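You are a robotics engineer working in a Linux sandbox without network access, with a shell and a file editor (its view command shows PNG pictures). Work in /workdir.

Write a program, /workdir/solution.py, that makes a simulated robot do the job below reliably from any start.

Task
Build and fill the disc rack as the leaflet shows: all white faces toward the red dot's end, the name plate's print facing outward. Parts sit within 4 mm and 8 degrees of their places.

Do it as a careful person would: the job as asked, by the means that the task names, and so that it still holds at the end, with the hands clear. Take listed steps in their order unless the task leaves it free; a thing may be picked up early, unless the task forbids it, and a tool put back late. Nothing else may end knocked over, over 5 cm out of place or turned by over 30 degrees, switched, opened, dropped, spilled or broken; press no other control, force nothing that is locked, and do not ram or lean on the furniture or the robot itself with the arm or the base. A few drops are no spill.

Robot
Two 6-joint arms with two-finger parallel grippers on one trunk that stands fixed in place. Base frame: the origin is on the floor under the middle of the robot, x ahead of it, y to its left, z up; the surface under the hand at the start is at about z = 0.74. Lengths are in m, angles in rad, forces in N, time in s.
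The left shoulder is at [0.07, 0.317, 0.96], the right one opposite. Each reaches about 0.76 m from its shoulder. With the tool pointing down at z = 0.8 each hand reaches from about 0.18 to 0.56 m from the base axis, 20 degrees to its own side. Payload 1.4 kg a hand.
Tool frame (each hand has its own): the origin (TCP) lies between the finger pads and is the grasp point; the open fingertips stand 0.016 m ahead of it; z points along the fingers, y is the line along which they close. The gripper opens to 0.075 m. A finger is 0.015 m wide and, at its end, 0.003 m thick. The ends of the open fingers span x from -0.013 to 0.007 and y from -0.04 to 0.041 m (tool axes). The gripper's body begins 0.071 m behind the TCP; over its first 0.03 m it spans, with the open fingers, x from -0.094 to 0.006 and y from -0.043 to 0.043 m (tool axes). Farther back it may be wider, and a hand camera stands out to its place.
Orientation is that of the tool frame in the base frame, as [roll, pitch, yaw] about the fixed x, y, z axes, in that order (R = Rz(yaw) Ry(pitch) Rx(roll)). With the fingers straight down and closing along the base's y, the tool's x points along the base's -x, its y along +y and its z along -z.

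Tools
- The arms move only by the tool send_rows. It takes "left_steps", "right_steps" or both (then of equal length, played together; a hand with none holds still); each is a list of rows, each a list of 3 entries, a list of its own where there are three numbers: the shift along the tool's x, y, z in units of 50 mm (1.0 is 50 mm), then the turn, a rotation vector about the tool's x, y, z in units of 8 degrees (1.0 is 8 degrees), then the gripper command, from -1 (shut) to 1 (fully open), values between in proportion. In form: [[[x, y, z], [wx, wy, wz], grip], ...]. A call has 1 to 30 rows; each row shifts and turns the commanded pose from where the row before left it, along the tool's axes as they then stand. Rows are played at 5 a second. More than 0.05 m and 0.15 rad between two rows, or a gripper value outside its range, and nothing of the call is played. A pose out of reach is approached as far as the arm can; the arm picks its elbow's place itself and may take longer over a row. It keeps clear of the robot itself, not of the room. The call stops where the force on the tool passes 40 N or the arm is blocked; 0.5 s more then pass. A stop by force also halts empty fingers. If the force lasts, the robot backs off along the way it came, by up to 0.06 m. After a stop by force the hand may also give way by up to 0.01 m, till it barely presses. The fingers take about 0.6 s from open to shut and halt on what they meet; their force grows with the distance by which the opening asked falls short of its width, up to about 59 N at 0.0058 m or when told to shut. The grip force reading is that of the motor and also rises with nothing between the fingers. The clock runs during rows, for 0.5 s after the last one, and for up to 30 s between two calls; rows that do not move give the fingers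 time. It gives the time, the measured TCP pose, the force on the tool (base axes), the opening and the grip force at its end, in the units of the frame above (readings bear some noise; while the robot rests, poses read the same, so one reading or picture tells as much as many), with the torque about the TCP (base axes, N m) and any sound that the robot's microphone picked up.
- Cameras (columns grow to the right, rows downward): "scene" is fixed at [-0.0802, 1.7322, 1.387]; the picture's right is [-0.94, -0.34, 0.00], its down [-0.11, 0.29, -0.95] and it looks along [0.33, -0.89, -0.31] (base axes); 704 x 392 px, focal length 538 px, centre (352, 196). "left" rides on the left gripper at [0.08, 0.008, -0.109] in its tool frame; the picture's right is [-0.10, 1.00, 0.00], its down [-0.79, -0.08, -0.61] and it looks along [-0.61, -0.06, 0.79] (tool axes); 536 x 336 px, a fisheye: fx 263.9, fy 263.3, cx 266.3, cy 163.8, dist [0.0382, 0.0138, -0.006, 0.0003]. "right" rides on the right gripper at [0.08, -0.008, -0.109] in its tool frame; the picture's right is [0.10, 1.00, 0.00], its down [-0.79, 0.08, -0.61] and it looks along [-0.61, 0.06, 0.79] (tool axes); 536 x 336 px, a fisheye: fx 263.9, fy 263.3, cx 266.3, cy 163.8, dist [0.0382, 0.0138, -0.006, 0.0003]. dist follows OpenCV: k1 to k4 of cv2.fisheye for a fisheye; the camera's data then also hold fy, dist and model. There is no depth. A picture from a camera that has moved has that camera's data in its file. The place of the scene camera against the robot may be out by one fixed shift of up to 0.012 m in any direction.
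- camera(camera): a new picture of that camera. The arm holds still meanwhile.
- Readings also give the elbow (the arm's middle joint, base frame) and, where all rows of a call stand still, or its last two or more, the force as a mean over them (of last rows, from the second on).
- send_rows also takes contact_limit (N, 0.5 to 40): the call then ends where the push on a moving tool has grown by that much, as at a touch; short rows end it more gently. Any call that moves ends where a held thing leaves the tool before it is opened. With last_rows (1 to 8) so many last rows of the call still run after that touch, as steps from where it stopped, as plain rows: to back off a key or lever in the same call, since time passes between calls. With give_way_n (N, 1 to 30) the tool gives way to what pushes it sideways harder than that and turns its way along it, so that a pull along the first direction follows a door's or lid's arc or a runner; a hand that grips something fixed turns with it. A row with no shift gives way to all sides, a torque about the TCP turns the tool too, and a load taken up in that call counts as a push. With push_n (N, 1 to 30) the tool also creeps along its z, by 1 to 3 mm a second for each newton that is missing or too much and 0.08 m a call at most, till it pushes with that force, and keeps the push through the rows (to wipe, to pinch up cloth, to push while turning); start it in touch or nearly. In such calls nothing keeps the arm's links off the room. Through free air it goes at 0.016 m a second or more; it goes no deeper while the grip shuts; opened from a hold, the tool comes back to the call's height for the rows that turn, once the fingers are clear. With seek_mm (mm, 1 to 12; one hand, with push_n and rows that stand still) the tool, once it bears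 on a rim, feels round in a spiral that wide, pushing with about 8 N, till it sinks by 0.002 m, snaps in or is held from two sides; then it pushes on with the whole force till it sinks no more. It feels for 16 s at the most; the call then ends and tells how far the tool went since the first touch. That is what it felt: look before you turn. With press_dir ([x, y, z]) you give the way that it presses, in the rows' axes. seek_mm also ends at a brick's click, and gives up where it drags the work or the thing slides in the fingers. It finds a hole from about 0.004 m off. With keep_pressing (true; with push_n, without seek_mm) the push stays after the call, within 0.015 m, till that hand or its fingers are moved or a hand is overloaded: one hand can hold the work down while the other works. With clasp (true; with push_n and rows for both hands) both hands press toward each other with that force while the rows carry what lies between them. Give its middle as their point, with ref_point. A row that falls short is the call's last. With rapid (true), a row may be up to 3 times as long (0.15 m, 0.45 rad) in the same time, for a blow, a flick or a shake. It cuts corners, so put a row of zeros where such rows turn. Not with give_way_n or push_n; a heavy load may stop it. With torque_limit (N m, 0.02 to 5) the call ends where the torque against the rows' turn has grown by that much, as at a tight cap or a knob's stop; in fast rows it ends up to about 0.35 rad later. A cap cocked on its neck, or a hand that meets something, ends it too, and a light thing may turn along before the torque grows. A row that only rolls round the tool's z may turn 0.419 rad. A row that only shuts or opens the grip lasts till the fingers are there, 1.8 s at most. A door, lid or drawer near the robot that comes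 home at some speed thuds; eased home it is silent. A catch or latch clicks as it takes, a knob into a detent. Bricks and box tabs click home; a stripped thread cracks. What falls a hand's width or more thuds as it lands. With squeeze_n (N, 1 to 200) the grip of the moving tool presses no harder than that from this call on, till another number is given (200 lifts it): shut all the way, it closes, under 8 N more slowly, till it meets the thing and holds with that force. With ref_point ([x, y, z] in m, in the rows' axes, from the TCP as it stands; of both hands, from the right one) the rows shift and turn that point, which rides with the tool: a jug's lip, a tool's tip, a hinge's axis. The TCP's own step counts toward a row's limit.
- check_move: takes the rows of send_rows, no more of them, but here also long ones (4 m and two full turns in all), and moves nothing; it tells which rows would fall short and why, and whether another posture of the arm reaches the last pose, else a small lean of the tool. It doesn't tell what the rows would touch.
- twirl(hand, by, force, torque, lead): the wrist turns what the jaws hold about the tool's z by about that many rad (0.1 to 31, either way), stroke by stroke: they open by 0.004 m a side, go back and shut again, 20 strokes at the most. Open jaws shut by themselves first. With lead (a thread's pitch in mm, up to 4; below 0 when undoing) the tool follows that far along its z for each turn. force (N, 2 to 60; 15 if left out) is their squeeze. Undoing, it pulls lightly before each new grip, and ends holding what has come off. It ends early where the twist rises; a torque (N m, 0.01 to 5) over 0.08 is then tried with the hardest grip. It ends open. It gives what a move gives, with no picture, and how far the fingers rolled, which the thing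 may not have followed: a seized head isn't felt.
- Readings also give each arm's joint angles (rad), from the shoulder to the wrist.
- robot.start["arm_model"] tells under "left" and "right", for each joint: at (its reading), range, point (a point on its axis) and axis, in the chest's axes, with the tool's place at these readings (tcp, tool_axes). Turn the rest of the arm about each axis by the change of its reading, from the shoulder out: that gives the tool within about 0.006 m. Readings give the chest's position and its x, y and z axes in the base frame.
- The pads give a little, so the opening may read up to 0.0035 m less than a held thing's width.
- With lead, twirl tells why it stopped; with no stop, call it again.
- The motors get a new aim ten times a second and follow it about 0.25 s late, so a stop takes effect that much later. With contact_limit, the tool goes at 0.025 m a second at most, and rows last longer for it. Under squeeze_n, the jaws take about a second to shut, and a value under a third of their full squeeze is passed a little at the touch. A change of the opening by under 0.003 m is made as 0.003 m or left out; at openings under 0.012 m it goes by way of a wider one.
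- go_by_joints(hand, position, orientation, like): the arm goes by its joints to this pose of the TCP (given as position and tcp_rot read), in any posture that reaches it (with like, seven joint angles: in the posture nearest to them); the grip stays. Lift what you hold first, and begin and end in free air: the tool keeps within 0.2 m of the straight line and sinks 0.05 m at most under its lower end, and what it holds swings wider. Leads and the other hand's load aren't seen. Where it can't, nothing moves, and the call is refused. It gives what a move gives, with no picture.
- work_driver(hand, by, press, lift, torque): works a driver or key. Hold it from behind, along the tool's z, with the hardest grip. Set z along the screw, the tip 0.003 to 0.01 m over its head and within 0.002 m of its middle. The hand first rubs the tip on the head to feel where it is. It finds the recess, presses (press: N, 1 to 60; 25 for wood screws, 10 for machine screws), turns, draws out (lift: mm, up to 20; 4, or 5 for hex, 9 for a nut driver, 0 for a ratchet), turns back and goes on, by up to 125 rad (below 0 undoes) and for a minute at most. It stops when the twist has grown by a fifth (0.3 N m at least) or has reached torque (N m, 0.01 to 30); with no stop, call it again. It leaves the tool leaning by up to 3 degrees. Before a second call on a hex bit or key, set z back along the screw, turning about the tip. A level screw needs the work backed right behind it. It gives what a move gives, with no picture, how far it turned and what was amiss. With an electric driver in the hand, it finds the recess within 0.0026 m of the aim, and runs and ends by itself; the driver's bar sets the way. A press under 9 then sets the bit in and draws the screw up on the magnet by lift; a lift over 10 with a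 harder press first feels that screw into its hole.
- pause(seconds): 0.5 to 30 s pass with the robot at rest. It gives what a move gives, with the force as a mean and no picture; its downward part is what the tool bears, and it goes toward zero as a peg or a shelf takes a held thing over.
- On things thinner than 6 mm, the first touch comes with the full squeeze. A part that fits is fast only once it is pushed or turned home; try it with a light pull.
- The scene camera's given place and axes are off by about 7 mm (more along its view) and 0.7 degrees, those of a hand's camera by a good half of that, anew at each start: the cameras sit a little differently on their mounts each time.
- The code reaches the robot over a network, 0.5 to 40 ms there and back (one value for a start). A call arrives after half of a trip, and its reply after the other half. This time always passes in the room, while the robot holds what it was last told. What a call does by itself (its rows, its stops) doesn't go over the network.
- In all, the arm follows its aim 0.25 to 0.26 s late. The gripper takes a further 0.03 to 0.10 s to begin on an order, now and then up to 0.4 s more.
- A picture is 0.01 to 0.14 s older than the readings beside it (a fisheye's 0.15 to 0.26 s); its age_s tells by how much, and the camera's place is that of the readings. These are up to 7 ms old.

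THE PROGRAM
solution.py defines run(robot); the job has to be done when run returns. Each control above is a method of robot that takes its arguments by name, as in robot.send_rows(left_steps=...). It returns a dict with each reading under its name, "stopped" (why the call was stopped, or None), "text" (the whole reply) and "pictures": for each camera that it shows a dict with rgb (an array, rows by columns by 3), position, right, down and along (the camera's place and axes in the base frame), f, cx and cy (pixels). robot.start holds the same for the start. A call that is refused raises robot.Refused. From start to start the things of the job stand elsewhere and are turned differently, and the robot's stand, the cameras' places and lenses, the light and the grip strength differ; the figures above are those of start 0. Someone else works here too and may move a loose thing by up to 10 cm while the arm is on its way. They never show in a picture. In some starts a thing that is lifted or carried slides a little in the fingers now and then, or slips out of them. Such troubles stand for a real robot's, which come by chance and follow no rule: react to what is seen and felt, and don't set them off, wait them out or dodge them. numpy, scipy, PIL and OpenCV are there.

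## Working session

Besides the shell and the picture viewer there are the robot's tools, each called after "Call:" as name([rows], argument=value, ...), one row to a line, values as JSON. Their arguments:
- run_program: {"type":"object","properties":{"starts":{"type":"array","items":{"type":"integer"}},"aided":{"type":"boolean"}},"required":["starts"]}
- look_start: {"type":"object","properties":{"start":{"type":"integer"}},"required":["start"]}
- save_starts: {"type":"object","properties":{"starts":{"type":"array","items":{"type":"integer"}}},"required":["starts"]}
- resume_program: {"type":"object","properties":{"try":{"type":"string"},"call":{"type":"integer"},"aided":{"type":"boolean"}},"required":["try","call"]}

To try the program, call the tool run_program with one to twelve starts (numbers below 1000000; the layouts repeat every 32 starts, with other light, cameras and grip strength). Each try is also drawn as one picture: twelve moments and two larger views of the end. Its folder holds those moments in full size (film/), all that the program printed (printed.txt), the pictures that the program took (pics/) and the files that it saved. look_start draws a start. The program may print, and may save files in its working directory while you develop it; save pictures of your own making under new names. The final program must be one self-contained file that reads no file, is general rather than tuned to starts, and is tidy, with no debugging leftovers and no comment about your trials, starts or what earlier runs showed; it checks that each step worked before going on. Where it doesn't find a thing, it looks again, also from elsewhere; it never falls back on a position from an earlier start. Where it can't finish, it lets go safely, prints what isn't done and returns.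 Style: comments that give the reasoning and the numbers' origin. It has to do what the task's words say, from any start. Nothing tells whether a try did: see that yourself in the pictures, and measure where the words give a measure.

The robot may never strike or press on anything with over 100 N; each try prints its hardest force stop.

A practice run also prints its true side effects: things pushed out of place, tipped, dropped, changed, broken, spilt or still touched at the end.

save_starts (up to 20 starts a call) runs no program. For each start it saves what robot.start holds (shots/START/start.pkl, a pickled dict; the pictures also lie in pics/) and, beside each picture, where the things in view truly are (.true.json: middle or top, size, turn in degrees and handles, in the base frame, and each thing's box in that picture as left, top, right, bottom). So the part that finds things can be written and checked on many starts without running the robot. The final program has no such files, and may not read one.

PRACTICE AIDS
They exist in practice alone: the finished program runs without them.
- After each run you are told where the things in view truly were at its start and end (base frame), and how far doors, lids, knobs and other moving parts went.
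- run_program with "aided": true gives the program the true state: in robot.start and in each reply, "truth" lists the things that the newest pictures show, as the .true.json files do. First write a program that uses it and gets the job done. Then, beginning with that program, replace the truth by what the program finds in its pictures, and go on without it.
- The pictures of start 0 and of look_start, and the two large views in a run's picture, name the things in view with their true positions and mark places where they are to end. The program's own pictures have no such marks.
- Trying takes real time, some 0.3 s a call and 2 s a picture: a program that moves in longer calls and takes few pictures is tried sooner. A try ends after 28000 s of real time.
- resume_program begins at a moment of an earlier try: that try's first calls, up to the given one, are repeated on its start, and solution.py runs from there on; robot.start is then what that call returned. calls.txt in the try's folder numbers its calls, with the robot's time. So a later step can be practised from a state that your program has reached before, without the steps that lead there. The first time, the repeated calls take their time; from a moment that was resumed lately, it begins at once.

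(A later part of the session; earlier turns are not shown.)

```bash
cd /workdir && cat src/40_vision.py
```

```text
# ---------------------------------------------------------------------------------------------
# Seeing
# ---------------------------------------------------------------------------------------------

# From log red, green and blue to brightness and two colour contrasts. Red against green gets the
# most weight: it parts the plinth from the pale wood and hardly changes in a shadow.
CONTRASTS = np.float32([[0.35, 2.5, 0], [0.45, -2.5, 0.8], [0.2, 0, -0.8]])
FAINT, CLEAR = 0.03, 0.12  # log contrast a pixel: wood grain stays below the first
GAMMA = 2.2


def edge_strength(slopes, one_way):
    return np.where(one_way, np.maximum(slopes[..., 0], 0), length(slopes))


class View:
    """One picture of a hand camera."""

    def __init__(self, camera, picture):
        self.camera, self.belief, self.picture = camera, camera.belief, picture
        self.rgb = np.float32(picture["rgb"])
        self.size = np.array(self.rgb.shape[1::-1])
        # The lens blurs light, not pixel values, so an edge is at its true place only in
        # linear light. The rough search can do with a softer picture.
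        self.light = cv2.GaussianBlur((self.rgb / 255) ** GAMMA, (0, 0), 0.6)
        soft = np.log(cv2.GaussianBlur(self.rgb, (0, 0), 1.1) + 12) @ CONTRASTS
        self.slopes = [cv2.Sobel(soft, -1, 1, 0) / 8, cv2.Sobel(soft, -1, 0, 1) / 8]
        for slope in self.slopes:
            slope[[0, -1]] = slope[:, [0, -1]] = 0

    def pixels(self, points):
        """OpenCV's fisheye model. The given centre counts from the corner of the first pixel."""
        lens = self.picture
        local = apply(inverse(self.camera.world()), points)
        aside = length(local[..., :2])[..., None] + 1e-12
        angle = np.arctan2(aside, local[..., 2:])
        bent = angle * np.polyval([*lens["dist"][::-1], 1], np.minimum(angle, 1.6) ** 2)
        return (local[..., :2] * bent / aside * (lens["f"], lens["fy"])
                + (lens["cx"] - 0.5, lens["cy"] - 0.5))

    def shows(self, points, obstacles):
        """Which points are inside the picture (its corners are black) and not hidden."""
        offsets = abs(self.pixels(points) - self.size / 2)
        shown = (offsets < self.size / 2 - 5).all(1) & (length(offsets) < 0.53 * self.size[0])
        eye = self.camera.world()[:3, 3]
        for body in obstacles:
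            into = inverse(body.world())
            local, local_eye = apply(into, points), apply(into, eye)
            for solid in body.shape.solids:
                if solid.heights(local_eye).max() > 0.015:  # else it is the camera's own housing
                    shown[shown] = ~solid.hides(local[shown], local_eye, body.shape.grown * MM)
        return shown

    def colours(self, points):
        pixels = np.float32(self.pixels(points))
        return cv2.remap(self.rgb, pixels[..., 0], pixels[..., 1], cv2.INTER_LINEAR)

    def samples(self, bodies):
        """The edge samples that ought to show, and how the belief's slots move their pixels."""
        eye = self.camera.world()[:3, 3]
        rows, owners = [], []
        for index, body in enumerate(bodies):
            frame = body.world()
            edges = body.shape.edges(apply(inverse(frame), eye)).reshape(-1, 3, 3) @ frame[:3, :3].T
            edges[:, 0] += frame[:3, 3]
            rows.append(edges)
            owners += [index] * len(edges)
        rows = np.vstack(rows)
        own_fingers = isinstance(bodies[0].shape, Hand)
        shown = self.shows(rows[:, 0], [] if own_fingers else self.belief.bodies())
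        points, stretch, bright = rows[shown].transpose(1, 0, 2)
        owners = np.array(owners)[shown]
        pixels = self.pixels(points)
        lens = np.stack([self.pixels(points + 1e-5 * axis) - pixels for axis in (X, Y, Z)], 2) / 1e-5
        along = np.einsum("nij,nj->ni", lens, stretch)
        normals = along[:, ::-1] * (-1, 1) / (length(along)[:, None] + 1e-9)
        normals[np.einsum("ni,nij,nj->n", normals, lens, bright) < 0] *= -1
        twists = np.array([body.twists() for body in bodies]) - self.camera.twists()
        motion = np.concatenate([lens, np.cross(points[:, None], lens)], 2) @ twists[owners]
        # Samples nearer together than 4 pixels tell the same thing twice.
        return SimpleNamespace(pixels=pixels, normals=normals, one_way=bright.any(1), motion=motion,
                               weights=np.minimum(length(along) / 4, 1), owners=owners)

    def nearest_edges(self, samples, reach):
        """For each sample: how far along its normal the likeliest edge is, and how clear (0 to 1)."""
        steps = np.arange(-reach - 1, reach + 1.1, 0.5)
        points = samples.pixels[:, None] + steps[:, None] * samples.normals[:, None]
        aside = (samples.normals[:, ::-1] * (-1, 1))[:, None]
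        light = sum(cv2.remap(self.light, np.float32(points + k * aside), None, cv2.INTER_CUBIC,
                              borderMode=cv2.BORDER_REPLICATE) for k in (-1, 0, 1)) / 3
        slopes = (light[:, 2:] - light[:, :-2]) / (light.mean(1, keepdims=True) + 0.01)
        strength = edge_strength(slopes @ CONTRASTS / GAMMA, samples.one_way[:, None])
        before, here, after = strength[:, :-2], strength[:, 1:-1], strength[:, 2:]
        peaks = here * ((here >= before) & (here > after) & (here > FAINT))
        offsets = steps[2:-2] + 0.25 * (before - after) / np.minimum(before - 2 * here + after, -1e-9)
        best = np.arange(len(peaks)), (peaks * np.exp(-(steps[2:-2] / reach) ** 2)).argmax(1)
        return np.where(peaks[best] > 0, offsets[best], reach), np.minimum(peaks[best] / CLEAR, 1)

    def support(self, bodies):
        """The share of the bodies' edges that the picture has within a pixel of their place."""
        samples = self.samples(bodies)
        if samples.weights.sum() < 5:
            return 0.0
        offsets, clarity = self.nearest_edges(samples, 2)
        return np.average((abs(offsets) < 1) * clarity, weights=samples.weights)

    def rough_step(self, samples, root, reach):
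        """Try many plausible changes of the belief (in standard deviations: columns of root) and
        give the one that lays the samples best on edges. The three changes that move the pixels
        most are scanned in a grid up to reach pixels; the best hits are then varied in all six."""
        picked = slice(None, None, 1 + len(samples.pixels) // 300)
        pixels, normals, weights = samples.pixels[picked], samples.normals[picked], samples.weights[picked]
        motion = (samples.motion[picked] @ root).reshape(2 * len(pixels), -1)
        _, sizes, modes = np.linalg.svd(motion / np.sqrt(len(pixels)), full_matrices=False)
        sizes, modes = sizes[:6] + 1e-6, modes[:6]

        def best_of(trials):
            moved = pixels + (trials @ (motion @ modes.T).T).reshape(len(trials), -1, 2)
            columns, rows = np.clip(moved.round().astype(int), 0, self.size - 1).transpose(2, 0, 1)
            slopes = sum(self.slopes[k][rows, columns] * np.float32(normals[:, k, None]) for k in (0, 1))
            hits = np.minimum(edge_strength(slopes, samples.one_way[picked]) / CLEAR, 1)
            merit = hits @ weights / weights.sum() - 0.004 * (trials ** 2).sum(1)
            return trials[np.argsort(-merit)[:25]]

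        counts = (np.minimum(3.2 * sizes[:3], (reach, reach, reach / 2)) / 2).astype(int)
        grid = np.array(list(product(*(range(-n, n + 1) for n in counts), [0], [0], [0])))
        best = best_of(2 * grid / sizes)
        chance = np.random.default_rng(0)
        for spread in (2.0, 1.2, 0.7):
            noise = chance.normal(size=(30, *best.shape)) * np.minimum(spread / sizes, 0.7)
            best = best_of(np.vstack([best, *(best + noise)]))
        return best[0] @ modes

    def fit(self, bodies, need=0.5, reach=30):
        """Correct the belief so that the bodies' edges lie on those of the picture (an iterated
        Kalman update). Gives their support; if that is under need, nothing changes and it gives 0."""
        saved = self.belief.save()
        values, vectors = np.linalg.eigh(self.belief.covariance)
        root = (vectors * np.sqrt(abs(values)))[:, values > 1e-14]
        step = None
        for radius in (None, 4, 3, 2, 2):
            samples = self.samples(bodies)
            if samples.weights.sum() < 5:
                self.belief.restore(saved)
                return 0.0
            if radius is None:
                step = self.rough_step(samples, root, reach)
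            else:
                offsets, clarity = self.nearest_edges(samples, radius)
                effect = np.einsum("ni,nij->nj", samples.normals, samples.motion) @ root
                wanted = offsets + effect @ step
                # An edge is found to half a pixel. The models' own errors don't average out,
                # so a picture counts as 100 samples at most.
                trust = clarity * samples.weights * min(1, 100 / samples.weights.sum()) / 0.5 ** 2
                for _ in range(4):
                    weights = trust / (1 + ((wanted - effect @ step) / (0.3 * radius)) ** 2)
                    information = np.eye(len(step)) + effect.T @ (effect * weights[:, None])
                    step = np.linalg.solve(information, effect.T @ (weights * wanted))
            self.belief.restore(saved, root @ step)
        support = self.support(bodies)
        if support < need:
            self.belief.restore(saved)
            return 0.0
        self.belief.covariance = root @ np.linalg.solve(information, root.T)
        return support

    def sightings(self, shape):
        """Poses on the bench where a plan view of the picture has the shape's pattern, best first."""
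        cell, cells = 2.5 * MM, 400
        corner = self.camera.world()[:2, 3] - cell * cells / 2
        plan = np.dstack([*(np.mgrid[:cells, :cells] * cell + corner[:, None, None]),
                          np.full((cells, cells), TABLE + shape.height * MM)])
        shown = self.shows(plan.reshape(-1, 3), self.belief.bodies()).reshape(cells, cells)
        tint = np.float32((tints(self.colours(plan), shown)[shape.tint] - 0.5) * shown)
        merits = []
        for yaw in shape.yaws:
            half = int(length(shape.outside).max() * MM / cell) + 8
            pattern = np.zeros((2 * half + 1, 2 * half + 1), np.float32)
            for points, sign in ((shape.inside, 1), (shape.outside, -1)):
                spots = (points @ turn(Z * yaw * DEG)[:2, :2].T * MM / cell).round().astype(int)
                np.add.at(pattern, tuple(spots.T + half), sign / len(points))
            merits.append(cv2.filter2D(tint, -1, pattern, borderType=cv2.BORDER_CONSTANT))
        merit, yaws = np.max(merits, 0), np.argmax(merits, 0)
        found = []
        while len(found) < shape.rivals and merit.max() > shape.likeness:
            spot = np.unravel_index(merit.argmax(), merit.shape)
            found.append(shift(*plan[spot][:2], TABLE) @ turn(Z * shape.yaws[yaws[spot]] * DEG))
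            merit[length(plan - plan[spot]) < shape.apart * MM] = 0
        return found

    def tone(self, body, points_mm):
        """The log colour of a body at those of these points that show, or NaN if none does."""
        points = apply(body.world(), np.array(points_mm) * MM)
        points = points[self.shows(points, self.belief.bodies())]
        return np.log(np.median(self.colours(points[None])[0], 0) + 8) if len(points) else np.full(3, np.nan)

    def confirms(self, body):
        """A thing can't be where another one is. And edges hardly tell which way round the
        plinth or a disc lies, but colours do."""
        if self.belief.gaps(body.world()[None, :3, 3], ignore=body.family())[0] < 0:
            return False
        if isinstance(body.shape, Plinth):
            red, green, _ = (self.tone(body, 3 * spokes(8) + (-123, -36, 28))
                             - self.tone(body, 13 * spokes(8) + (-123, -36, 28)))
            return red - green > 0.3
        if isinstance(body.shape, Disc):
            up, ring = np.sign(body.world()[2, 0]), np.roll(spokes(16), 1, 1)
            against_bench = self.tone(body, 12 * ring + 5 * up * X) - self.tone(body, 38 * ring)
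            return (against_bench.mean() + 0.15) * up > 0
        return True

    def recognise(self, body, places, need):
        """Fit the body at each of these places and keep the best fit, if it is good enough."""
        parent, before = body.parent, self.belief.save()
        best, outcome = 0.0, before
        for place in places:
            body.put(None, place)
            body.may_have_slid(40, 10)
            support = self.fit(body.family(), need, reach=12)
            if support > best and self.confirms(body):
                best, outcome = support, self.belief.save()
            self.belief.restore(before)
        self.belief.restore(outcome)
        body.parent = None if best else parent
        return best

    def search(self, body):
        """Look for a thing anywhere on the bench."""
        places = [place @ stance for place in self.sightings(body.shape) for stance in body.shape.stances]
        return self.recognise(body, places, need=0.55)


def tints(colours, shown):
    """How far (0 to 1) each cell of a plan view has each tint. Colours are taken against the
    bench's, which is the commonest warm one, so the light and the camera's cast drop out."""
    logs = np.log(colours + 8)
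    wood = shown & (logs[..., 0] - logs[..., 2] > 0.25)
    logs = logs - (np.median(logs[wood], 0) if wood.any() else 0)
    bright = logs.mean(2)

    def ramp(values, low, high):
        return np.clip((values - low) / (high - low), 0, 1)

    grey = np.maximum(ramp(logs[..., 2] - logs[..., 0], 0.12, 0.32), ramp(-bright, 1.1, 1.5))
    return {"red": ramp(logs[..., 0] - logs[..., 1], 0.1, 0.25),
            "grey": grey,
            "slate": grey * ramp(-bright, 0.1, 0.4),
            "shade": ramp(cv2.blur(bright, (9, 9)) - bright, -0.4, 0.4)}
```

```bash
cd /workdir && cat src/50_arm.py src/55_plan.py src/90_dev.py
```

```text
# ---------------------------------------------------------------------------------------------
# Moving
# ---------------------------------------------------------------------------------------------

WIDEST = 0.075  # the gripper's full opening
# How the true joints differ from their readings, as fitted to pictures of a thing at rest:
# a fixed offset, a play that is new after every move, and a sag of the wrist under the hand's
# weight (rad for each metre of lever).
JOINT_OFFSET = np.array([0.8, 0.8, 0.8, 1.5, 1.5, 2.5]) * DEG
JOINT_PLAY = np.array([0.15, 0.15, 0.15, 0.2, 0.2, 0.25]) * DEG
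WRIST_SAG = 0.16


class Arm:
    """One arm with its hand and camera. All poses that it takes and gives are true ones, as far
    as they are known; its state is the offsets, the play and the sag."""

    def __init__(self, robot, belief, name):
        self.robot, self.name = robot, name
        self.side = 1 if name == "left" else -1
        self.base = np.array([0.06, 0.3 * self.side, 0.96])
        self.state = np.r_[np.zeros(12), WRIST_SAG]
        belief.enrol(self, np.r_[JOINT_OFFSET, JOINT_PLAY, 0.04])
        # The mean of the mounts that the robot reports; its description gives the scatter.
        right, along = np.array([[-0.0983, 0.9952, 0.001], [-0.6093, -0.0606, 0.7906]])
        right, along = right * (self.side, 1, self.side), along * (1, self.side, 1)
        axes = Rotation.from_matrix(np.c_[right, np.cross(along, right), along]).as_matrix()
        self.camera = Body(belief, name + " camera", Shape())
        self.camera.put(self, pose(axes, (0.08, 0.0078 * self.side, -0.1097)), doubt(4, 0.3))
        self.hand = Body(belief, name + " hand", None)
        self.hand.put(self, shift())
        self.joints, self.strain = np.zeros(6), np.zeros(3)
        self.read(robot.start)
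        self.asked_opening = self.opening

    def read(self, reply):
        self.reading = pose(Rotation.from_euler("xyz", reply[self.name + "_tcp_rot"]).as_matrix(),
                            reply[self.name + "_position"])
        joints = joints_for(self.base, self.reading)
        self.renew_play(kept=np.exp(-abs(joints - self.joints) / (5 * DEG)))
        self.joints = joints
        self.opening = reply[self.name + "_opening"]
        self.force = np.array(reply[self.name + "_force"])
        self.hand.shape = Hand(self.opening)

    def renew_play(self, kept):
        self.state = self.state * np.r_[np.ones(6), np.ones(6) * kept, 1]
        self.belief.loosen(self.slots[6:12], JOINT_PLAY * np.sqrt(1 - kept ** 2), kept)

    def correct(self, step):
        self.state = self.state + step

    @staticmethod
    def lever(joints):
        """How far out from the wrist's pitch joint the hand's weight hangs."""
        return np.sin(joints[1:4].sum()) * (WRIST + 0.06 * np.cos(joints[4]))

    def errors(self, joints):
        return self.state[:6] + self.state[6:12] + np.eye(6)[3] * self.state[12] * self.lever(joints)

    def frames(self):
        return chain(self.base, self.joints + self.errors(self.joints))

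    def world(self):
        return self.frames()[-1]

    def twists(self):
        frames = np.array(self.frames()[:6])
        axes = np.einsum("nij,nj->ni", frames[:, :3, :3], JOINT_AXES)
        joints = np.c_[np.cross(frames[:, :3, 3], axes), axes].T
        twists = np.zeros((6, len(self.belief.covariance)))
        twists[:, self.slots] = np.c_[joints, joints, joints[:, 3] * self.lever(self.joints)]
        return twists

    def load(self):
        """The part in the fingers, if any."""
        held = [body for body in self.belief.bodies() if body.parent is self]
        return next((body for body in held if body not in (self.camera, self.hand)), None)

    def view(self, picture=None):
        self.renew_play(kept=0.8)
        self.belief.loosen(self.slots[:6], 0.03 * DEG)  # the error model is not exact
        return View(self.camera, picture or self.robot.camera(camera=self.name)["pictures"][self.name])

    # -- what the arm can do

    def slack(self, tool):
        """How far the joint that is nearest to its limit stays from it; below 0 out of reach."""
        joints = joints_for(self.base, tool)
        joints = joints - self.errors(joints)
        return min((joints - JOINT_MIN).min(), (JOINT_MAX - joints).min())

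    def posture(self, tool):
        """The true joint angles that come nearest to this pose."""
        joints = joints_for(self.base, tool, bent=JOINT_MIN[2] + self.errors(self.joints)[2])
        return np.clip(joints, JOINT_MIN + self.errors(joints), JOINT_MAX + self.errors(joints))

    def clearance(self, tools, opening, ignore=(), load=None):
        """The least room that the hand has to spare in these poses. It needs 1 mm at the
        fingertips, which are aimed by sight, and 10 mm from the casing on."""
        points = Hand(opening).points
        margins = np.interp(points[:, 2], (-0.06, 0.01), (10 * MM, 1 * MM))
        if load:
            points = np.vstack([points, apply(load.state, load.shape.points)])
            margins = np.r_[margins, np.zeros(len(load.shape.points))]
        points = np.array([apply(tool, points) for tool in tools])
        gaps = self.belief.gaps(points, ignore=[self.hand, self.load(), *ignore])
        return (np.minimum(gaps, points[..., 2] - TABLE) - margins).min(1)

    # -- moves

    def send(self, rows):
        grip = min(2 * self.asked_opening / WIDEST - 1, 1.0)
        rows = [[list(row[:3, 3] / 0.05), list(turn_of(row) / (8 * DEG)), grip] for row in rows]
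        for first in range(0, len(rows), 30):
            reply = self.robot.send_rows(**{self.name + "_steps": rows[first:first + 30]})
            for member in self.belief.members:
                if isinstance(member, Arm):
                    member.read(reply)
            if reply["stopped"]:
                break
        return reply

    def move(self, *goals, stride=0.035, opening=None, rest=0):
        """Go straight through the goals. The rows are reckoned from where the arm is read to be,
        while they act on what it was last told, so each move also makes up for the last one's lag.
        Against a hindrance these lags would add up to a hard push. So their sum, the strain, is
        cut back to the 6 mm that the joints' friction can call for."""
        if opening is not None:
            self.asked_opening = opening
        excess = self.strain * max(0, 1 - 6 * MM / (length(self.strain) + 1e-9))
        start, last, rows = self.reading, shift(*excess) @ self.reading, []
        for goal in goals or [self.world()]:
            joints = self.posture(goal)
            aim = chain(self.base, joints - self.errors(joints))[-1]
            way = inverse(last) @ aim
            count = 1 + int(max(length(way[:3, 3]) / stride, length(turn_of(way)) / 0.145))
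            stations = [blend(last, aim, k / count) for k in range(count + 1)]
            rows += [inverse(a) @ b for a, b in zip(stations, stations[1:])]
            last = aim
        stopped = self.send(rows + [shift()] * rest)["stopped"]
        # The lag after a long way is the arm's sag, not strain. A stop leaves none of either.
        kept = 0.0 if stopped else np.exp(-(length((self.reading - start)[:3, 3]) / 0.05) ** 2)
        self.strain = kept * (self.strain - excess + (last - self.reading)[:3, 3])
        for part in self.belief.bodies():
            if isinstance(part, Part) and isinstance(part.parent, Arm) and part.parent.opening < part.grip.width / 3:
                part.lose()
                raise Setback(f"the {part.name} has slipped out of the fingers")
        if stopped:
            raise Setback(stopped)

    def misses(self, goal):
        """How far the fingertips are from a goal, as one length. The way in which they close
        counts fully, as it needs to be the most exact; a degree counts as a millimetre."""
        miss = inverse(self.world() @ shift(*FINGERTIP)) @ goal @ shift(*FINGERTIP)
        return max(length(miss[:3, 3] * (0.6, 1, 0.5)), length(turn_of(miss)) * MM / DEG)

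    def settle(self, goal, within):
        """Friction leaves the arm some millimetres off, so ask again for what is missing. The
        still rows let it come to rest for the next picture, which is 0.25 s old."""
        for _ in range(2):
            self.move(goal, stride=0.015, rest=1)
            if self.misses(goal) < within:
                break

    def rise(self, height):
        self.move(shift(z=height) @ self.world(), stride=0.012)

    def route(self, goal):
        """Poses that lead to the goal: up, over by turning all joints evenly (which stays within
        their ranges), and down. It is the lowest one with 15 mm to spare, else the freest."""
        start, best = self.world(), (-np.inf, None)
        opening = max(self.opening, self.asked_opening)
        enough = min(0.015, *self.clearance([start, goal], opening, load=self.load())) - 1 * MM
        for lifts in sorted(product((0, 0.04, 0.09, 0.15), repeat=2), key=sum):
            first, last = (self.posture(shift(z=lift) @ end) for lift, end in zip(lifts, (start, goal)))
            count = 1 + int(max(length(last - first) / 0.12, length((goal - start)[:3, 3]) / 0.03))
            poses = [chain(self.base, joints)[-1] for joints in np.linspace(first, last, count + 1)]
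            room = self.clearance(poses, opening, load=self.load()).min()
            if room > best[0]:
                best = room, poses[lifts[0] == 0:] + [goal] * (lifts[1] > 0)
            if room >= enough:
                break
        return best[1]

    def travel(self, goal, opening=None):
        if opening is not None:
            self.asked_opening = opening
        self.move(*self.route(goal), stride=0.045, rest=1)


# ---------------------------------------------------------------------------------------------
# Planning
# ---------------------------------------------------------------------------------------------

EASY_SPOT = np.array([0.36, 0.0])  # both arms reach it in nearly any posture


def holds(part, ways, frames, spread, headroom=0.04):
    """For each way (an arm and a grip), the best of the frames (a cost and a pose of the part) in
    which the hand has reach and room, cheapest first. Spread fingers need more room."""
    found = []
    hands = [body for body in part.belief.bodies() if isinstance(body.shape, Hand)]
    for arm, grip in ways:
        options = []
        for cost, frame in frames:
            tool = frame @ grip.tool
            if tool[2, 2] < -0.4 and arm.slack(shift(z=-5 * MM) @ tool) > 0:
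                slack = min(arm.slack(tool), arm.slack(shift(z=headroom) @ tool))
                # Joints near their limits cost most. With the wrist rolled, the fingers close
                # along the arm, where it is half as exact.
                cost += (grip.cost + 3 * max(0, 0.35 - slack) + 0.3 * np.arccos(-tool[2, 2])
                         + 0.2 * abs(joints_for(arm.base, tool)[5]))
                options += [SimpleNamespace(arm=arm, grip=grip, frame=frame, cost=cost)] * int(slack > 0)
        options.sort(key=lambda option: option.cost)
        if options:
            room = arm.clearance([option.frame @ grip.tool for option in options],
                                 grip.opening if spread else grip.width + 5 * MM, ignore=[part, *hands])
            found += [option for option, spare in zip(options, room) if spare > -2.5 * MM][:1]
    return sorted(found, key=lambda option: option.cost)


def meeting(pick, put):
    """A pose of the part in which the arm that picks it can hand it to the one that puts it in,
    or None. The two hands point down in a V."""
    given, taken = pick.grip.tool, put.grip.tool
    if Hand(pick.grip.width).gaps(apply(inverse(given) @ taken, Hand(put.grip.opening).points)).min() < 2 * MM:
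        return None
    across, up = unit(given[:3, 2] - taken[:3, 2]), -unit(given[:3, 2] + taken[:3, 2])
    level = inverse(pose(np.c_[across, np.cross(up, across), up], 0))
    options = []
    for spot, yaw, tilt, roll in product(((0.32, 0, 0.88), (0.38, 0.04, 0.9), (0.3, 0.1, 0.88), (0.34, 0, 0.96)),
                                         range(-180, 180, 20), (-25, -10, 5), (-25, 0, 25)):
        place = (shift(*np.array(spot) * (1, pick.arm.side, 1)) @ turn(Z * yaw * DEG) @ turn(Y * tilt * DEG)
                 @ turn(X * roll * DEG) @ level)
        slack = pick.arm.slack(place @ given)
        if slack > 0.1:
            slack = min(slack, *(put.arm.slack(place @ taken @ shift(z=z)) for z in (0, -0.06)))
        if slack > 0.1:
            options.append((spot[2] + 0.1 * abs(roll * DEG) - min(slack, 0.4), place))
    ignore = [pick.arm.load(), pick.arm.hand, put.arm.hand]
    for _, place in sorted(options, key=lambda option: option[0]):
        if all(way.arm.clearance([place @ way.grip.tool], 0.064, ignore)[0] > 0.015 for way in (pick, put)):
            return place
    return None


def best_pair(picks, puts):
    """The cheapest pick and put that share their grip or allow a hand-over, or None."""
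    pairs = [(pick.cost + put.cost + 3 * (pick.arm is not put.arm), pick, put) for pick, put in product(picks, puts)]
    for _, pick, put in sorted(pairs, key=lambda pair: pair[0]):
        if pick.grip is put.grip if pick.arm is put.arm else meeting(pick, put) is not None:
            return pick, put
    return None


def room_on_way(body, frames):
    """The least gap between the body, in these poses, and the other things on the bench."""
    ignore = [other for other in body.belief.bodies() if other.root().parent] + body.family()
    return body.belief.gaps(np.array([apply(frame, body.shape.points) for frame in frames]), ignore).min()


def free_places(part, stance):
    """Poses in which the part could rest on the open bench, the handiest first."""
    spots = sorted(product(np.arange(0.26, 0.47, 0.05), np.arange(-0.4, 0.41, 0.05)),
                   key=lambda spot: length(spot - EASY_SPOT))
    for spot, yaw in product(spots, range(0, 360, 30)):
        place = shift(*spot, TABLE) @ turn(Z * yaw * DEG) @ stance
        if room_on_way(part, [place]) > 0.02:
            yield place




# ---- development hooks
import sys, os, time, pickle, traceback
sys.path.insert(0, '/workdir/dev')
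import dbg
_S = SimpleNamespace(turn_of=turn_of, DEG=DEG)
_G = SimpleNamespace(n=0, view=None, t=0.0, calls=0, log=None, fits=[])
def NOTE(*a):
    f = lambda x: (dbg.brief(_S, x) if x.shape == (4, 4) else x.round(2)) if isinstance(x, np.ndarray) else round(float(x), 2) if isinstance(x, float) else x
    if _G.log: print(f'{_G.t:.0f}s c{_G.calls} p{_G.n}', *map(f, a), ' '.join(_G.fits), file=_G.log, flush=True)
    _G.fits = []
def _flush():
    if _G.view is not None:
        cv2.imwrite(f'ov/{_G.n:03d}.jpg', dbg.overlay(_G.view, text=f'{_G.n} {_G.t:.0f}s'), [1, 85]); _G.view = None
_init = Job.__init__
def _i(self, robot):
    _G.job = self; _init(self, robot); self.belief.job = self
Job.__init__ = _i
_view, _send, _fit, _run = Arm.view, Arm.send, View.fit, run
def _v(self, picture=None, **k):
    _flush(); v = _view(self, picture, **k); _G.n += 1; _G.calls += picture is None; _G.view = v
    pickle.dump((self, v.picture), open(f'ov/{_G.n:03d}.pkl', 'wb')); return v
def _s(self, rows, **k):
    _flush(); r = _send(self, rows, **k); _G.t = r['time_s']; _G.calls += (len(rows) + 29) // 30
    print(f'{_G.t:.1f} c{_G.calls}', self.name, len(rows), k, dbg.brief(_S, self.reading)[:3], (self.joints / DEG).round(1), self.force, round(self.opening * 1e3, 1), file=_G.moves, flush=True)
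    if r['stopped']: NOTE('STOPPED', r['stopped'])
    return r
def _f(self, bodies, *a, **k):
    r = _fit(self, bodies, *a, **k); _G.fits.append(f'{bodies[0].name[:3]}:{r:.2f}'); return r
Arm.__getstate__ = lambda s: {k: v for k, v in s.__dict__.items() if k != 'robot'}
def run(robot):
    import types
    m = types.ModuleType('sol'); m.__dict__.update(globals()); sys.modules['sol'] = m
    for c in list(globals().values()):
        if isinstance(c, type) and c.__module__ == Setback.__module__ and c is not Setback: c.__module__ = 'sol'
    Arm.view, Arm.send, View.fit = _v, _s, _f
    os.makedirs('ov', exist_ok=True); _G.log = open('log.txt', 'w'); _G.moves = open('moves.txt', 'w'); t = time.time()
    try: _run(robot)
    except Exception: NOTE(traceback.format_exc()); print(traceback.format_exc().splitlines()[-1])
    _flush(); print(f'robot {_G.t:.0f}s, real {time.time() - t:.0f}s, cpu {time.process_time():.0f}s, {_G.n} pictures')
```

```bash
cd /workdir && cat src/60_job.py
```

```text
# ---------------------------------------------------------------------------------------------
# The job
# ---------------------------------------------------------------------------------------------

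# Spots whose pictures together cover all of the bench that the arms reach, the middle first.
LOOKOUTS = [(0.42, 0.3), (0.42, -0.12), (0.24, -0.08), (0.24, 0.22), (0.62, -0.08), (0.42, 0.55), (0.62, 0.22),
            (0.4, -0.38), (0.42, 0.06), (0.22, 0.46), (0.22, -0.35), (0.62, -0.35), (0.62, 0.5)]
# Ways into a socket: height over its mouth (mm), shift toward its end wall (mm), share of the tilt.
STRAIGHT_IN = [(2,), (1,), (0,), (-1.5,), (-3,), (-5,), (-7,), (-9.5,)]
CORNER_FIRST = [(1, -3, 1), (-0.5, -3, 1), (-2, -3, 1), (-4, -3, 1), (-4.3, 0, 1), (-4.3, 3, 1), (-4.3, 5, 1),
                (-4.5, 5, 0.8), (-5, 5, 0.6), (-6, 5, 0.4), (-7, 4, 0.2), (-8, 2, 0), (-8, 0, 0)]


class Job:
    def __init__(self, robot):
        self.belief = belief = Belief()
        self.arms = self.left, self.right = Arm(robot, belief, "left"), Arm(robot, belief, "right")
        Body(belief, "shelf", Shelf()).put(None, shift())
        self.plinth = Body(belief, "plinth", Plinth())
        self.holder = Body(belief, "holder", Holder())
        self.rail, self.plate = make_rail(belief), make_plate(belief)
        self.dividers = [make_divider(belief, k + 1) for k in range(7)]
        self.discs = [make_disc(belief, k + 1) for k in range(8)]
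        for part, home in zip(self.dividers + [self.plate], DIVIDER_HOMES + [PLATE_HOME]):
            home = shift(*np.array(home) * MM) @ turn(-Z * np.pi / 2 * (part is self.plate))
            part.sockets.append((self.holder, home))
            part.put(self.holder, home, doubt((0.4, 0.4, 0.1), 1))
        for arm in self.arms:
            arm.view(robot.start["pictures"][arm.name]).fit([arm.hand])

    # -- finding things

    def park(self, arm):
        goal = hand_at(arm.base + (0.24, 0.1 * arm.side, 0), 20 * DEG * arm.side)
        if arm.misses(goal) > 0.03:
            arm.travel(goal)

    def make_room(self, arm):
        self.park(self.right if arm is self.left else self.left)

    def overlook(self, spot):
        """A picture of this spot of the bench from 0.32 m up, by the nearer arm. The spot lies 18
        degrees off the fingers' direction, in the part of the picture that the hand leaves free."""
        arm = min(self.arms, key=lambda arm: length(spot - arm.base[:2]))
        way = spot - arm.base[:2]
        tools = []
        for pitch in PITCHES:
            tool = hand_at(0 * Z, bearing(way), pitch)
            eye = np.r_[spot - unit(way) * 0.32 * np.tan(pitch + 18 * DEG), TABLE + 0.32]
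            tools.append(shift(*eye - (tool @ arm.camera.state)[:3, 3]) @ tool)
        self.make_room(arm)
        arm.travel(max(tools, key=lambda tool: min(arm.slack(tool), 0.03)), None if arm.load() else 0.015)
        arm.move(rest=1)
        view = arm.view()
        if not arm.load():
            view.fit([arm.hand])
        return view

    def take_stock(self, view):
        """Find in the picture what stands on the bench, the large things first."""
        for thing in (self.plinth, self.holder, self.rail, *self.discs):
            if thing.known() and thing.parent is None:
                place = thing.world()[None, :3, 3] + 6 * MM * Z
                near = length(place[0] - view.camera.world()[:3, 3]) < 0.45
                if not view.fit(thing.family(), 0.65) and near and thing in self.discs:
                    if view.shows(place, self.belief.bodies())[0]:
                        thing.lose()
            elif not thing.known() and thing not in self.discs and thing.parent is None:
                view.search(thing)
        lost = [disc for disc in self.discs if disc.state is None]
        for place in view.sightings(Disc) if lost else []:
            if lost and view.recognise(lost[0], [place @ stance for stance in Disc.stances], need=0.75):
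                lost.pop(0)
        NOTE("stock", len(lost), "discs lost")

    def find(self, *wanted):
        """Look over the bench till these things are known, first where they were last seen."""
        spots = list(LOOKOUTS)
        for body in wanted:
            if not body.known() and body.root().last_seen is not None:
                last = body.root().last_seen
                spots = [last] + sorted(LOOKOUTS, key=lambda spot: length(spot - last))
        while not all(body.known() for body in wanted):
            if not spots:
                raise Setback("not found: " + ", ".join(body.name for body in wanted if not body.known()))
            self.take_stock(self.overlook(np.array(spots.pop(0))))

    def sight(self, arm, body):
        """Take a picture, and from it the places of this thing and of the part in the hand."""
        view, root, load = arm.view(), body.root(), arm.load()
        if root.parent:
            seen = view.fit([root], need=0.45)
        else:
            before = self.belief.save()
            root.may_have_slid(0.7, 0.2)
            seen, at_rest = view.fit(root.family(), need=0.6), self.belief.save()
            if seen < 0.8:
                self.belief.restore(before)
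                root.may_have_slid(8, 3)
                if not view.fit(root.family(), need=max(0.62, seen + 0.1)):
                    self.belief.restore(at_rest)
                else:
                    NOTE("SHIFTED", root.name)
                    seen = True
            if not seen:
                root.lose()
        if not seen:
            raise Setback(f"the {root.name} is not where it was")
        if load:
            self.check_grip(view, load)
        return view

    def check_grip(self, view, part):
        before = self.belief.save()
        part.put(part.parent, part.gripped, in_fingers(part.gripped, 0.5))
        firm, as_gripped = view.fit([part], need=0.1), self.belief.save()
        self.belief.restore(before)
        part.put(part.parent, part.gripped, in_fingers(part.gripped, 3))
        if firm < 0.75 and view.fit([part], need=firm + 0.18):
            NOTE("SLID", part.name, inverse(part.gripped) @ part.state)
            part.gripped = part.state
        else:
            self.belief.restore(as_gripped)

    # -- handling

    def aim(self, arm, body, place, within):
        """Bring the tool, or the part that it holds, to a place in the body's frame, by sight."""
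        def goal():
            return body.world() @ place @ inverse(arm.load().state if arm.load() else shift())

        for _ in range(4):
            if length((goal() - arm.world())[:3, 3]) > 0.08:
                arm.travel(goal())
            arm.settle(goal(), 0.8 * within)
            self.sight(arm, body)
            NOTE("aim", body.name, inverse(arm.world()) @ goal())
            if arm.misses(goal()) < within:
                return
        if arm.misses(goal()) > 3 * within:
            raise Setback(f"the {arm.name} hand stays {arm.misses(goal()) / MM:.0f} mm off its aim at the {body.name}")

    def close_on(self, arm, part, guise, grip):
        """Shut the fingers on the part; guise is the frame in it to which the grip refers."""
        arm.move(opening=0, rest=2)
        felt = arm.opening
        if not max(grip.width - 4 * MM, grip.width / 3) < felt < grip.width + 2 * MM:
            arm.move(opening=grip.opening, rest=2)
            raise Setback(f"the fingers shut to {felt / MM:.0f} mm at the {part.name}")
        miss = inverse(arm.world()) @ part.world() @ guise @ grip.tool
        part.grip = grip
        part.gripped = shift(miss[0, 3], 0, miss[2, 3]) @ turn(Y * turn_of(miss)) @ inverse(grip.tool)
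        part.put(arm, part.gripped, in_fingers(part.gripped, 0.5))

    def reach_for(self, part, pick):
        """Bring the open fingers down to their grip, in stages. The last 3 mm go in one step,
        since fingertips that touch the bench can't be corrected sideways."""
        arm, grip = pick.arm, pick.grip
        tool, up = inverse(part.world()) @ pick.frame @ grip.tool, part.world()[2, :3]
        self.make_room(arm)
        arm.travel(shift(z=0.05) @ pick.frame @ grip.tool, grip.opening)
        self.aim(arm, part, shift(*up * 0.05) @ tool, 15 * MM)
        self.aim(arm, part, shift(*up * 18 * MM) @ tool, max(1 * MM, (grip.opening - grip.width) / 4))
        self.aim(arm, part, shift(*up * 3 * MM) @ tool, 1.5 * MM)
        arm.move(part.world() @ tool)

    def take(self, part, pick):
        if part.parent is not pick.arm:
            guise = inverse(part.world()) @ pick.frame
            self.reach_for(part, pick)
            self.close_on(pick.arm, part, guise, pick.grip)
            pick.arm.rise(0.04)

    def hand_over(self, part, pick, put):
        giver, taker, tool = pick.arm, put.arm, put.grip.tool
        self.make_room(giver)
        giver.travel(meeting(pick, put) @ pick.grip.tool)
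        giver.move()
        self.check_grip(giver.view(), part)
        NOTE("given", part.state @ pick.grip.tool)
        outside = shift(*0.035 * pick.grip.tool[:3, 2]) @ tool @ shift(z=-0.045)
        taker.travel(part.world() @ outside, put.grip.opening)
        self.aim(taker, part, outside, 15 * MM)
        self.aim(taker, part, tool @ shift(z=-0.028), 4 * MM)
        self.aim(taker, part, tool, 1.5 * MM)
        self.close_on(taker, part, shift(), put.grip)
        giver.move(opening=pick.grip.opening, rest=1)
        giver.move(shift(*0.04 * taker.world()[:3, 2]) @ giver.world() @ shift(z=-0.04), stride=0.02)

    def insert(self, arm, parent, seat, depth):
        part = arm.load()
        tool = seat @ inverse(part.state)
        across = abs(tool[:3, 1]).round()
        along = np.cross(Z, across)
        along *= np.sign(along @ tool[:3, 0])  # toward the camera
        corner, tilt, way_in = np.zeros(3), 0.0, STRAIGHT_IN
        if isinstance(part.shape, Slab):
            _, width, height = part.shape.size
            corner, tilt, way_in = seat[:3, 3] + along * width / 2 - Z * height / 2, 6.5 * MM / width, CORNER_FIRST

        def station(height_mm, wallward_mm=0.0, tilted=0.0):
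            return (shift(*corner + Z * depth + (Z * height_mm + along * wallward_mm) * MM)
                    @ turn(np.cross(Z, along) * tilt * tilted) @ shift(*-corner) @ seat)

        def sunk(name):
            self.belief.loosen(arm.slots[6:12], 2.4 * JOINT_PLAY)
            self.sight(arm, parent)
            lead = apply(inverse(parent.world()) @ part.world() @ inverse(seat), corner) - corner
            NOTE(name, part.name, np.array([lead @ across, -lead @ along, lead[2] - depth]) / MM, turn_of(inverse(seat) @ inverse(parent.world()) @ part.world()) / DEG, arm.force, (part.state - part.gripped)[:3, 3] / MM)
            return depth - lead[2]

        above = shift(z=0.033) @ station(*way_in[0])
        self.make_room(arm)
        arm.travel(parent.world() @ above @ inverse(part.state))
        self.aim(arm, parent, above, 6 * MM)
        for attempt in range(10):
            stray = 0.15 * MM * attempt * (np.cos(2.4 * attempt) * across + np.sin(2.4 * attempt) * (Z if tilt else along))
            self.aim(arm, parent, shift(*stray + 2 * MM * Z) @ station(*way_in[0]), 1.3 * MM)
            arm.move(*(parent.world() @ shift(*stray) @ station(*row) @ inverse(part.state) for row in way_in), rest=1)
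            unbent = self.belief.save()
            if sunk("A") > 3.5 * MM:
                for _ in range(3):
                    arm.move(parent.world() @ seat @ inverse(part.state), stride=0.004, rest=1)
                    if sunk("C") > depth - 2.5 * MM:
                        return
            else:
                self.belief.restore(unbent)
            arm.rise(0.018)
        raise Setback(f"the {part.name} does not go in")

    def let_go(self, arm, parent, place, deviations):
        part = arm.load()
        part.put(parent, place, deviations)
        arm.move(opening=min(arm.opening + 6.5 * MM, part.grip.opening), rest=1)
        arm.rise(0.035)

    def set_down(self, arm, stance, suits=lambda place: True):
        """Put the held part on a free place of the bench that suits."""
        part = arm.load()
        for place in free_places(part, stance):
            if holds(part, [(arm, part.grip)], [(0, place)], spread=True) and suits(place):
                break
        else:
            raise Setback(f"there is no free place for the {part.name}")
        goal = place @ inverse(part.state)
        self.make_room(arm)
        arm.travel(shift(z=0.04) @ goal)
        arm.settle(shift(z=0.015) @ goal, 3 * MM)
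        arm.move(shift(z=-1 * MM) @ goal, stride=0.005)
        self.let_go(arm, None, part.world(), doubt(2, 1))

    def drag(self, disc):
        """Draw a disc that no grip reaches toward the open bench, with shut fingers on its top.
        With the wrist rolled the camera is out of the way, and the hand can lie flatter."""
        touches = [Grip(tool @ shift(*FINGERTIP) @ turn(Z * roll) @ shift(*-FINGERTIP), 0, 0, abs(pitch - 35 * DEG))
                   for pitch, tool in flat_tools(6 * MM, Z, 5 * MM, np.arange(20, 61, 10) * DEG)
                   for roll in (0, -np.pi / 2, np.pi / 2)]
        frames = [(0, disc.world() @ symmetry) for symmetry in disc.symmetries]
        picks = holds(disc, product(self.arms, touches), frames, spread=True)
        if not picks:
            raise Setback(f"the {disc.name} is out of reach")
        self.reach_for(disc, picks[0])

        def merit(stroke):
            way = [shift(*stroke * share) @ disc.world() for share in (0.3, 0.6, 1)]
            return 2 * min(room_on_way(disc, way), 0.02) - length(way[-1][:2, 3] - EASY_SPOT)

        arm, stroke = picks[0].arm, max(0.045 * spokes(16), key=merit)
        pressed = shift(z=-5 * MM) @ arm.world()
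        arm.move(pressed, shift(*stroke) @ pressed, stride=0.006)
        arm.rise(0.04)
        disc.lose()

    def pull_nearer(self, arm):
        """With the seated rail still in hand, slide the rack to the nearest free place at which
        this arm reaches the name plate's slot. That is the hardest to reach, as it faces the arm."""
        here = self.plinth.world()
        way = ((here @ PLATE_SEAT)[:3, 3] - arm.base) * (1, 1, 0)
        steps = sorted(np.array(list(product(range(-20, 21), range(-20, 21), [0]))) * 0.01,
                       key=lambda step: max(length(way + step), 0.52) + 0.2 * length(step))
        step = next(step for step in steps if not step.any() or
                    room_on_way(self.plinth, [shift(*step * k / 6) @ here for k in range(1, 7)]) > 0.012)
        if step.any():
            goal = shift(*step) @ arm.world()
            NOTE("PULL", step, length(way + step))
            arm.move(goal, stride=0.006)
            arm.move(goal, rest=1)
            self.plinth.state = shift(*step) @ here
            self.plinth.may_have_slid(4, 2)
            self.sight(arm, self.plinth)

    def back_off(self):
        """After a setback, draw the empty hands back and lift the loaded ones."""
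        for arm in sorted(self.arms, key=lambda arm: bool(arm.load())):
            if arm.clearance([arm.world()], arm.opening, load=arm.load())[0] < 0.02:
                if arm.load():
                    arm.rise(0.04)
                else:
                    arm.move(arm.world() @ shift(z=-0.04), stride=0.015)

    # -- the leaflet's steps

    def picks(self, part, place):
        """The ways to take the part from this place. In the holder's wide slot the plate can lean."""
        leans = (0, -6, 6, -12, 12) if part is self.plate else (0,)
        frames = [(abs(lean) / 12, place @ symmetry @ turn(Y * lean * DEG))
                  for symmetry in part.symmetries for lean in leans]
        return holds(part, product(self.arms, part.grips), frames, spread=True)

    def advance(self, part, parent, seat, depth):
        """Put the part in, or else bring it to a place from which that can be done."""
        puts = holds(part, product(self.arms, [grip for grip in part.grips if abs(grip.tool[0, 1]) > 0.9]),
                     [(0, parent.world() @ seat @ symmetry) for symmetry in part.symmetries], spread=False, headroom=depth + 0.03)
        if not puts:
            raise Setback(f"the place of the {part.name} is out of reach")
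        if part.parent is not self.holder:
            puts = [put for put in puts if put.cost < puts[0].cost + 0.7]
        if part.parent in self.arms:
            picks = [SimpleNamespace(arm=part.parent, grip=part.grip, cost=0)]
        else:
            picks = self.picks(part, part.world())
        pair = best_pair(picks, puts)
        if pair:
            pick, put = pair
            NOTE("PLAN", part.name, pick.arm.name, pick.cost, put.arm.name, put.cost, part.grips.index(pick.grip), part.grips.index(put.grip))
            guise = inverse(parent.world()) @ put.frame
            self.take(part, pick)
            if put.arm is not pick.arm:
                self.hand_over(part, pick, put)
            self.insert(put.arm, parent, guise, depth)
            if part is self.rail:
                self.pull_nearer(put.arm)
            self.let_go(put.arm, parent, seat, doubt(0.4, 0.2 if part is self.rail else 0.7))
            put.arm.move()
            view = self.sight(put.arm, parent)
            NOTE("SEATED", part.name, view.support([part]))
        elif picks:
            NOTE("RELAY", part.name, picks[0].arm.name)
            self.take(part, picks[0])
            self.set_down(picks[0].arm, resting(part),
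                          lambda place: best_pair([p for p in self.picks(part, place) if p.cost < 1], puts))
        elif part in self.discs:
            NOTE("DRAG", part.name, part.world()[:2, 3])
            self.drag(part)
        else:
            raise Setback(f"the {part.name} is out of reach")

    def install(self, part, parent, seat, depth):
        part.sockets.append((parent, seat))
        shaken = False
        for _ in range(8):
            try:
                if shaken:
                    self.back_off()
                self.find(parent, part)
                if part.parent is not parent:
                    self.advance(part, parent, seat, depth)
                if part.parent is parent:
                    return
                shaken = False
            except Setback as setback:
                print(f"Trying again, as {setback}.")
                NOTE("SETBACK", str(setback))
                shaken = True
        raise Setback(f"the {part.name} could not be put in")

    def build(self):
        try:
            self.find(self.plinth, self.holder, self.rail, *self.discs)
        except Setback as setback:
            print(f"Beginning, though {setback}.")
        self.install(self.rail, self.plinth, RAIL_SEAT, 14 * MM)
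        for part, x in zip(self.dividers, POCKETS):
            self.install(part, self.rail, shift(x * MM, 0, 27 * MM), 18 * MM)
        for x in GAPS:
            part = min((disc for disc in self.discs if disc.parent is None),
                       key=lambda disc: length(disc.world()[:3, 3] - self.right.base) if disc.known() else np.inf)
            self.install(part, self.rail, shift(x * MM, 0, 41 * MM) @ turn(Z * np.pi), 29 * MM)
        self.install(self.plate, self.plinth, PLATE_SEAT, 9 * MM)


RAIL_SEAT = shift(0, 18 * MM, 28 * MM)
PLATE_SEAT = shift(0, -42 * MM, 34 * MM) @ turn(-Z * np.pi / 2)


def resting(part):
    """How a held part can rest on the bench: on the side that points away from the hand."""
    level = min((shift(), turn(Y * np.pi / 2), turn(-Y * np.pi / 2)), key=lambda level: (level @ part.grip.tool)[2, 2] - 0.1 * abs(level[2, 0]))
    return shift(z=-apply(level, part.shape.points)[:, 2].min()) @ level


def in_fingers(held, slip_mm):
    closing = abs(held[1, :3]).round()
    return doubt(np.where(closing, 0.2, slip_mm), np.where(closing, 1.5 * slip_mm, 0.4))


def run(robot):
    job = Job(robot)
    job.build()
    for arm in job.arms:
        job.park(arm)
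```

```bash
cd /workdir; ls dev exp runs | head -120; cat dev/dry.py dev/ov.py dev/sub.py dev/lg.sh
```

```text
dev:
__pycache__
base.py
bel.py
cov.py
d1.py
dbg.py
dry.py
f1.py
f2.pkl
f2.py
g1.pkl
g1.py
g2.py
g3.py
g3_16.pkl
g3_17.pkl
g3_2.pkl
g3_21.pkl
g4.py
g4_16.pkl
g4_17.pkl
g4_2.pkl
g4_21.pkl
g5.py
g6.py
g7.py
g8.py
held.py
l1.py
lay.py
lg.sh
mont.py
ov.py
r1.py
raw.py
reach.py
stat.py
sub.py
t1.py
t2.py
t3.py
vis0.py

exp:
drag.py
f2.py
f3.py
fplot.py
fric.py

runs:
015_start1
015_start16
015_start3
016_start0
016_start10
016_start11
016_start12
016_start14
016_start15
016_start2
016_start21
016_start33
016_start35
016_start48
016_start5
017_start13
017_start20
018_start11
018_start12
018_start32
018_start36
018_start38
018_start39
018_start40
018_start41
018_start45
018_start49
018_start51
018_start52
"""kinematic dry run of the job on saved layouts: perfect arms, no pictures"""
from dbg import *
import traceback
S=load(); from sol import *
V='-v' in sys.argv
S.NOTE=lambda *a:(V and a[0]=='PLAN' or a[0] in('DRAG','RELAY','PULL') or a[0]=='PLAN' and (max(a[3],a[5])>1.5 or a[4]=='right')) and print('   ',*[brief(S,x) if getattr(x,'shape',0)==(4,4) else np.round(x,2) if not isinstance(x,str) else x for x in a])
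class Rob:
    Refused=ValueError
    def __init__(s,d):
        s.start=d; s.d=dict(d); s.T={h:pose(Rotation.from_euler('xyz',d[h+'_tcp_rot']).as_matrix(),d[h+'_position']) for h in('left','right')}; s.w={'left':0,'right':0}; s.t=0; s.n=0; s.worst={}
    def camera(s,camera): s.n+=1; return dict(pictures={camera:{'x':1}})
    def send_rows(s,**k):
        for h in s.T:
            rows=k.get(h+'_steps',[]); assert len(rows)<=30
            for p,w,g in rows:
                assert np.isfinite([p,w]).all() and length(p)<=1 and length(w)*8*DEG<=.15 and -1<=g<=1
                s.T[h]=s.T[h]@shift(*np.array(p)*.05)@turn(np.array(w)*8*DEG); s.t+=.2
                o=(g+1)/2*.075; s.w[h]*=o<s.w[h]; s.d[h+'_opening']=max(o,s.w[h])
            s.d[h+'_position']=s.T[h][:3,3]; s.d[h+'_tcp_rot']=Rotation.from_matrix(s.T[h][:3,:3]).as_euler('xyz')
        s.t+=.5; return dict(s.d)
class FV(View):
    def __init__(s,camera,picture): s.camera=camera; s.belief=camera.belief; s.picture=PIC; s.size=np.array([536,336])
    def fit(s,*a,**k): return .9
    support=fit
    def sees(s,p): return s.shows(p[None,:3,3]+.01*Z,s.belief.bodies())[0] and length((p-s.camera.world())[:3,3])<.5
    def search(s,b):
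        if s.sees(W[b.name]): b.put(None,W[b.name]); return .9
    def sightings(s,shape): return [p for p in W['discs'] if s.sees(p) and s.belief.gaps(p[None,:3,3]+.005*Z,[])[0]>0]
    def recognise(s,b,places,need): b.put(None,places[int(places[0][0,3]*1e3)%2]); return .9
S.View=FV
co=Job.close_on
def close_on(self,arm,part,guise,grip):
    arm.robot.w[arm.name]=grip.width-.001; p=part.world()[:2,3]
    if part in self.discs and part.parent is None: W['discs']=[d for d in W['discs'] if length(d[:2,3]-p)>.02]
    return co(self,arm,part,guise,grip)
Job.close_on=close_on
dr=Job.drag
def drag(self,disc):
    p=disc.world()[:2,3]; dr(self,disc); q=min((a.world()@shift(*FINGERTIP) for a in self.arms),key=lambda T:T[2,3])[:2,3]
    W['discs']=[d for d in W['discs'] if length(d[:2,3]-p)>.02]+[shift(*(p+.65*(q-p)),.74)]
Job.drag=drag
ro=Arm.route
def route(self,goal):
    P=ro(self,goal); c=self.clearance(P,self.opening,load=self.load()).min(); sl=self.slack(goal)
    if c<-.002 or sl<-.02: print('    route',self.name,getattr(self.load(),'name',''),'clear %.3f slack %.2f'%(c,sl),self.world()[:3,3],goal[:3,3])
    return P
Arm.route=route
for s in [int(a) for a in sys.argv[1:] if a!='-v'] or range(22):
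    d=pickle.load(open(f'/workdir/shots/{s}/start.pkl','rb')); tr=truth(s); PIC=d['pictures']['left']
    th=lambda n:[shift(*t['centre'][:2],.74)@turn(Z*t['yaw']*DEG) for t in tr if t['name']==n]
    W=dict(plinth=th('rack plinth')[0],rail=th('rack rail')[0],holder=th('name plate')[0]@shift(y=-.0675),discs=th('show disc'))
    rng=np.random.default_rng(s)
    while len(W['discs'])<8:
        p=shift(rng.uniform(.25,.6),rng.uniform(-.35,-.2),.74)
        if min(length(p[:2,3]-q[:2,3]) for q in W['discs'])>.08: W['discs'].append(p)
    r=Rob(d); t=time.time()
    try: S.run(r); e=''
    except Setback as x: e=str(x)
    except Exception: e=traceback.format_exc()[-500:]
    print(s,'%.0fs %d pictures, cpu %.0f'%(r.t,r.n,time.time()-t),e)
from dbg import *
# ov.py run scale cols [box=x0,y0,x1,y1] numbers...
a=sys.argv[1:]; d=sorted(glob.glob(f'/workdir/runs/*{a[0]}'))[-1]; b=(0,0,536,336)
if a[3].startswith('box='): b=tuple(map(int,a.pop(3)[4:].split(',')))
mont([cv2.imread(f'{d}/ov/{int(n):03d}.jpg')[2*b[1]:2*b[3],2*b[0]:2*b[2]] for n in a[3:]],int(a[2]),s=float(a[1]))
def sub(p, *pairs):
    p='/workdir/'+p; s=open(p).read()
    for a,b in zip(pairs[::2],pairs[1::2]):
        if isinstance(a,tuple):
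            assert s.count(a[0])==1,(p,a[0],s.count(a[0]))
            i=s.index(a[0]); j=s.index(a[1],i) if a[1] else len(s); s=s[:i]+b+s[j:]
        else:
            assert s.count(a)==1,(p,a,s.count(a)); s=s.replace(a,b)
    open(p,'w').write(s)
#!/bin/bash
# lg.sh run pattern width
for d in /workdir/runs/$1*; do echo "== $(basename $d)"; grep -E "$2" $d/log.txt | sed 's/  */ /g; s/\[ /[/g' | cut -c1-${3:-130}; done
```

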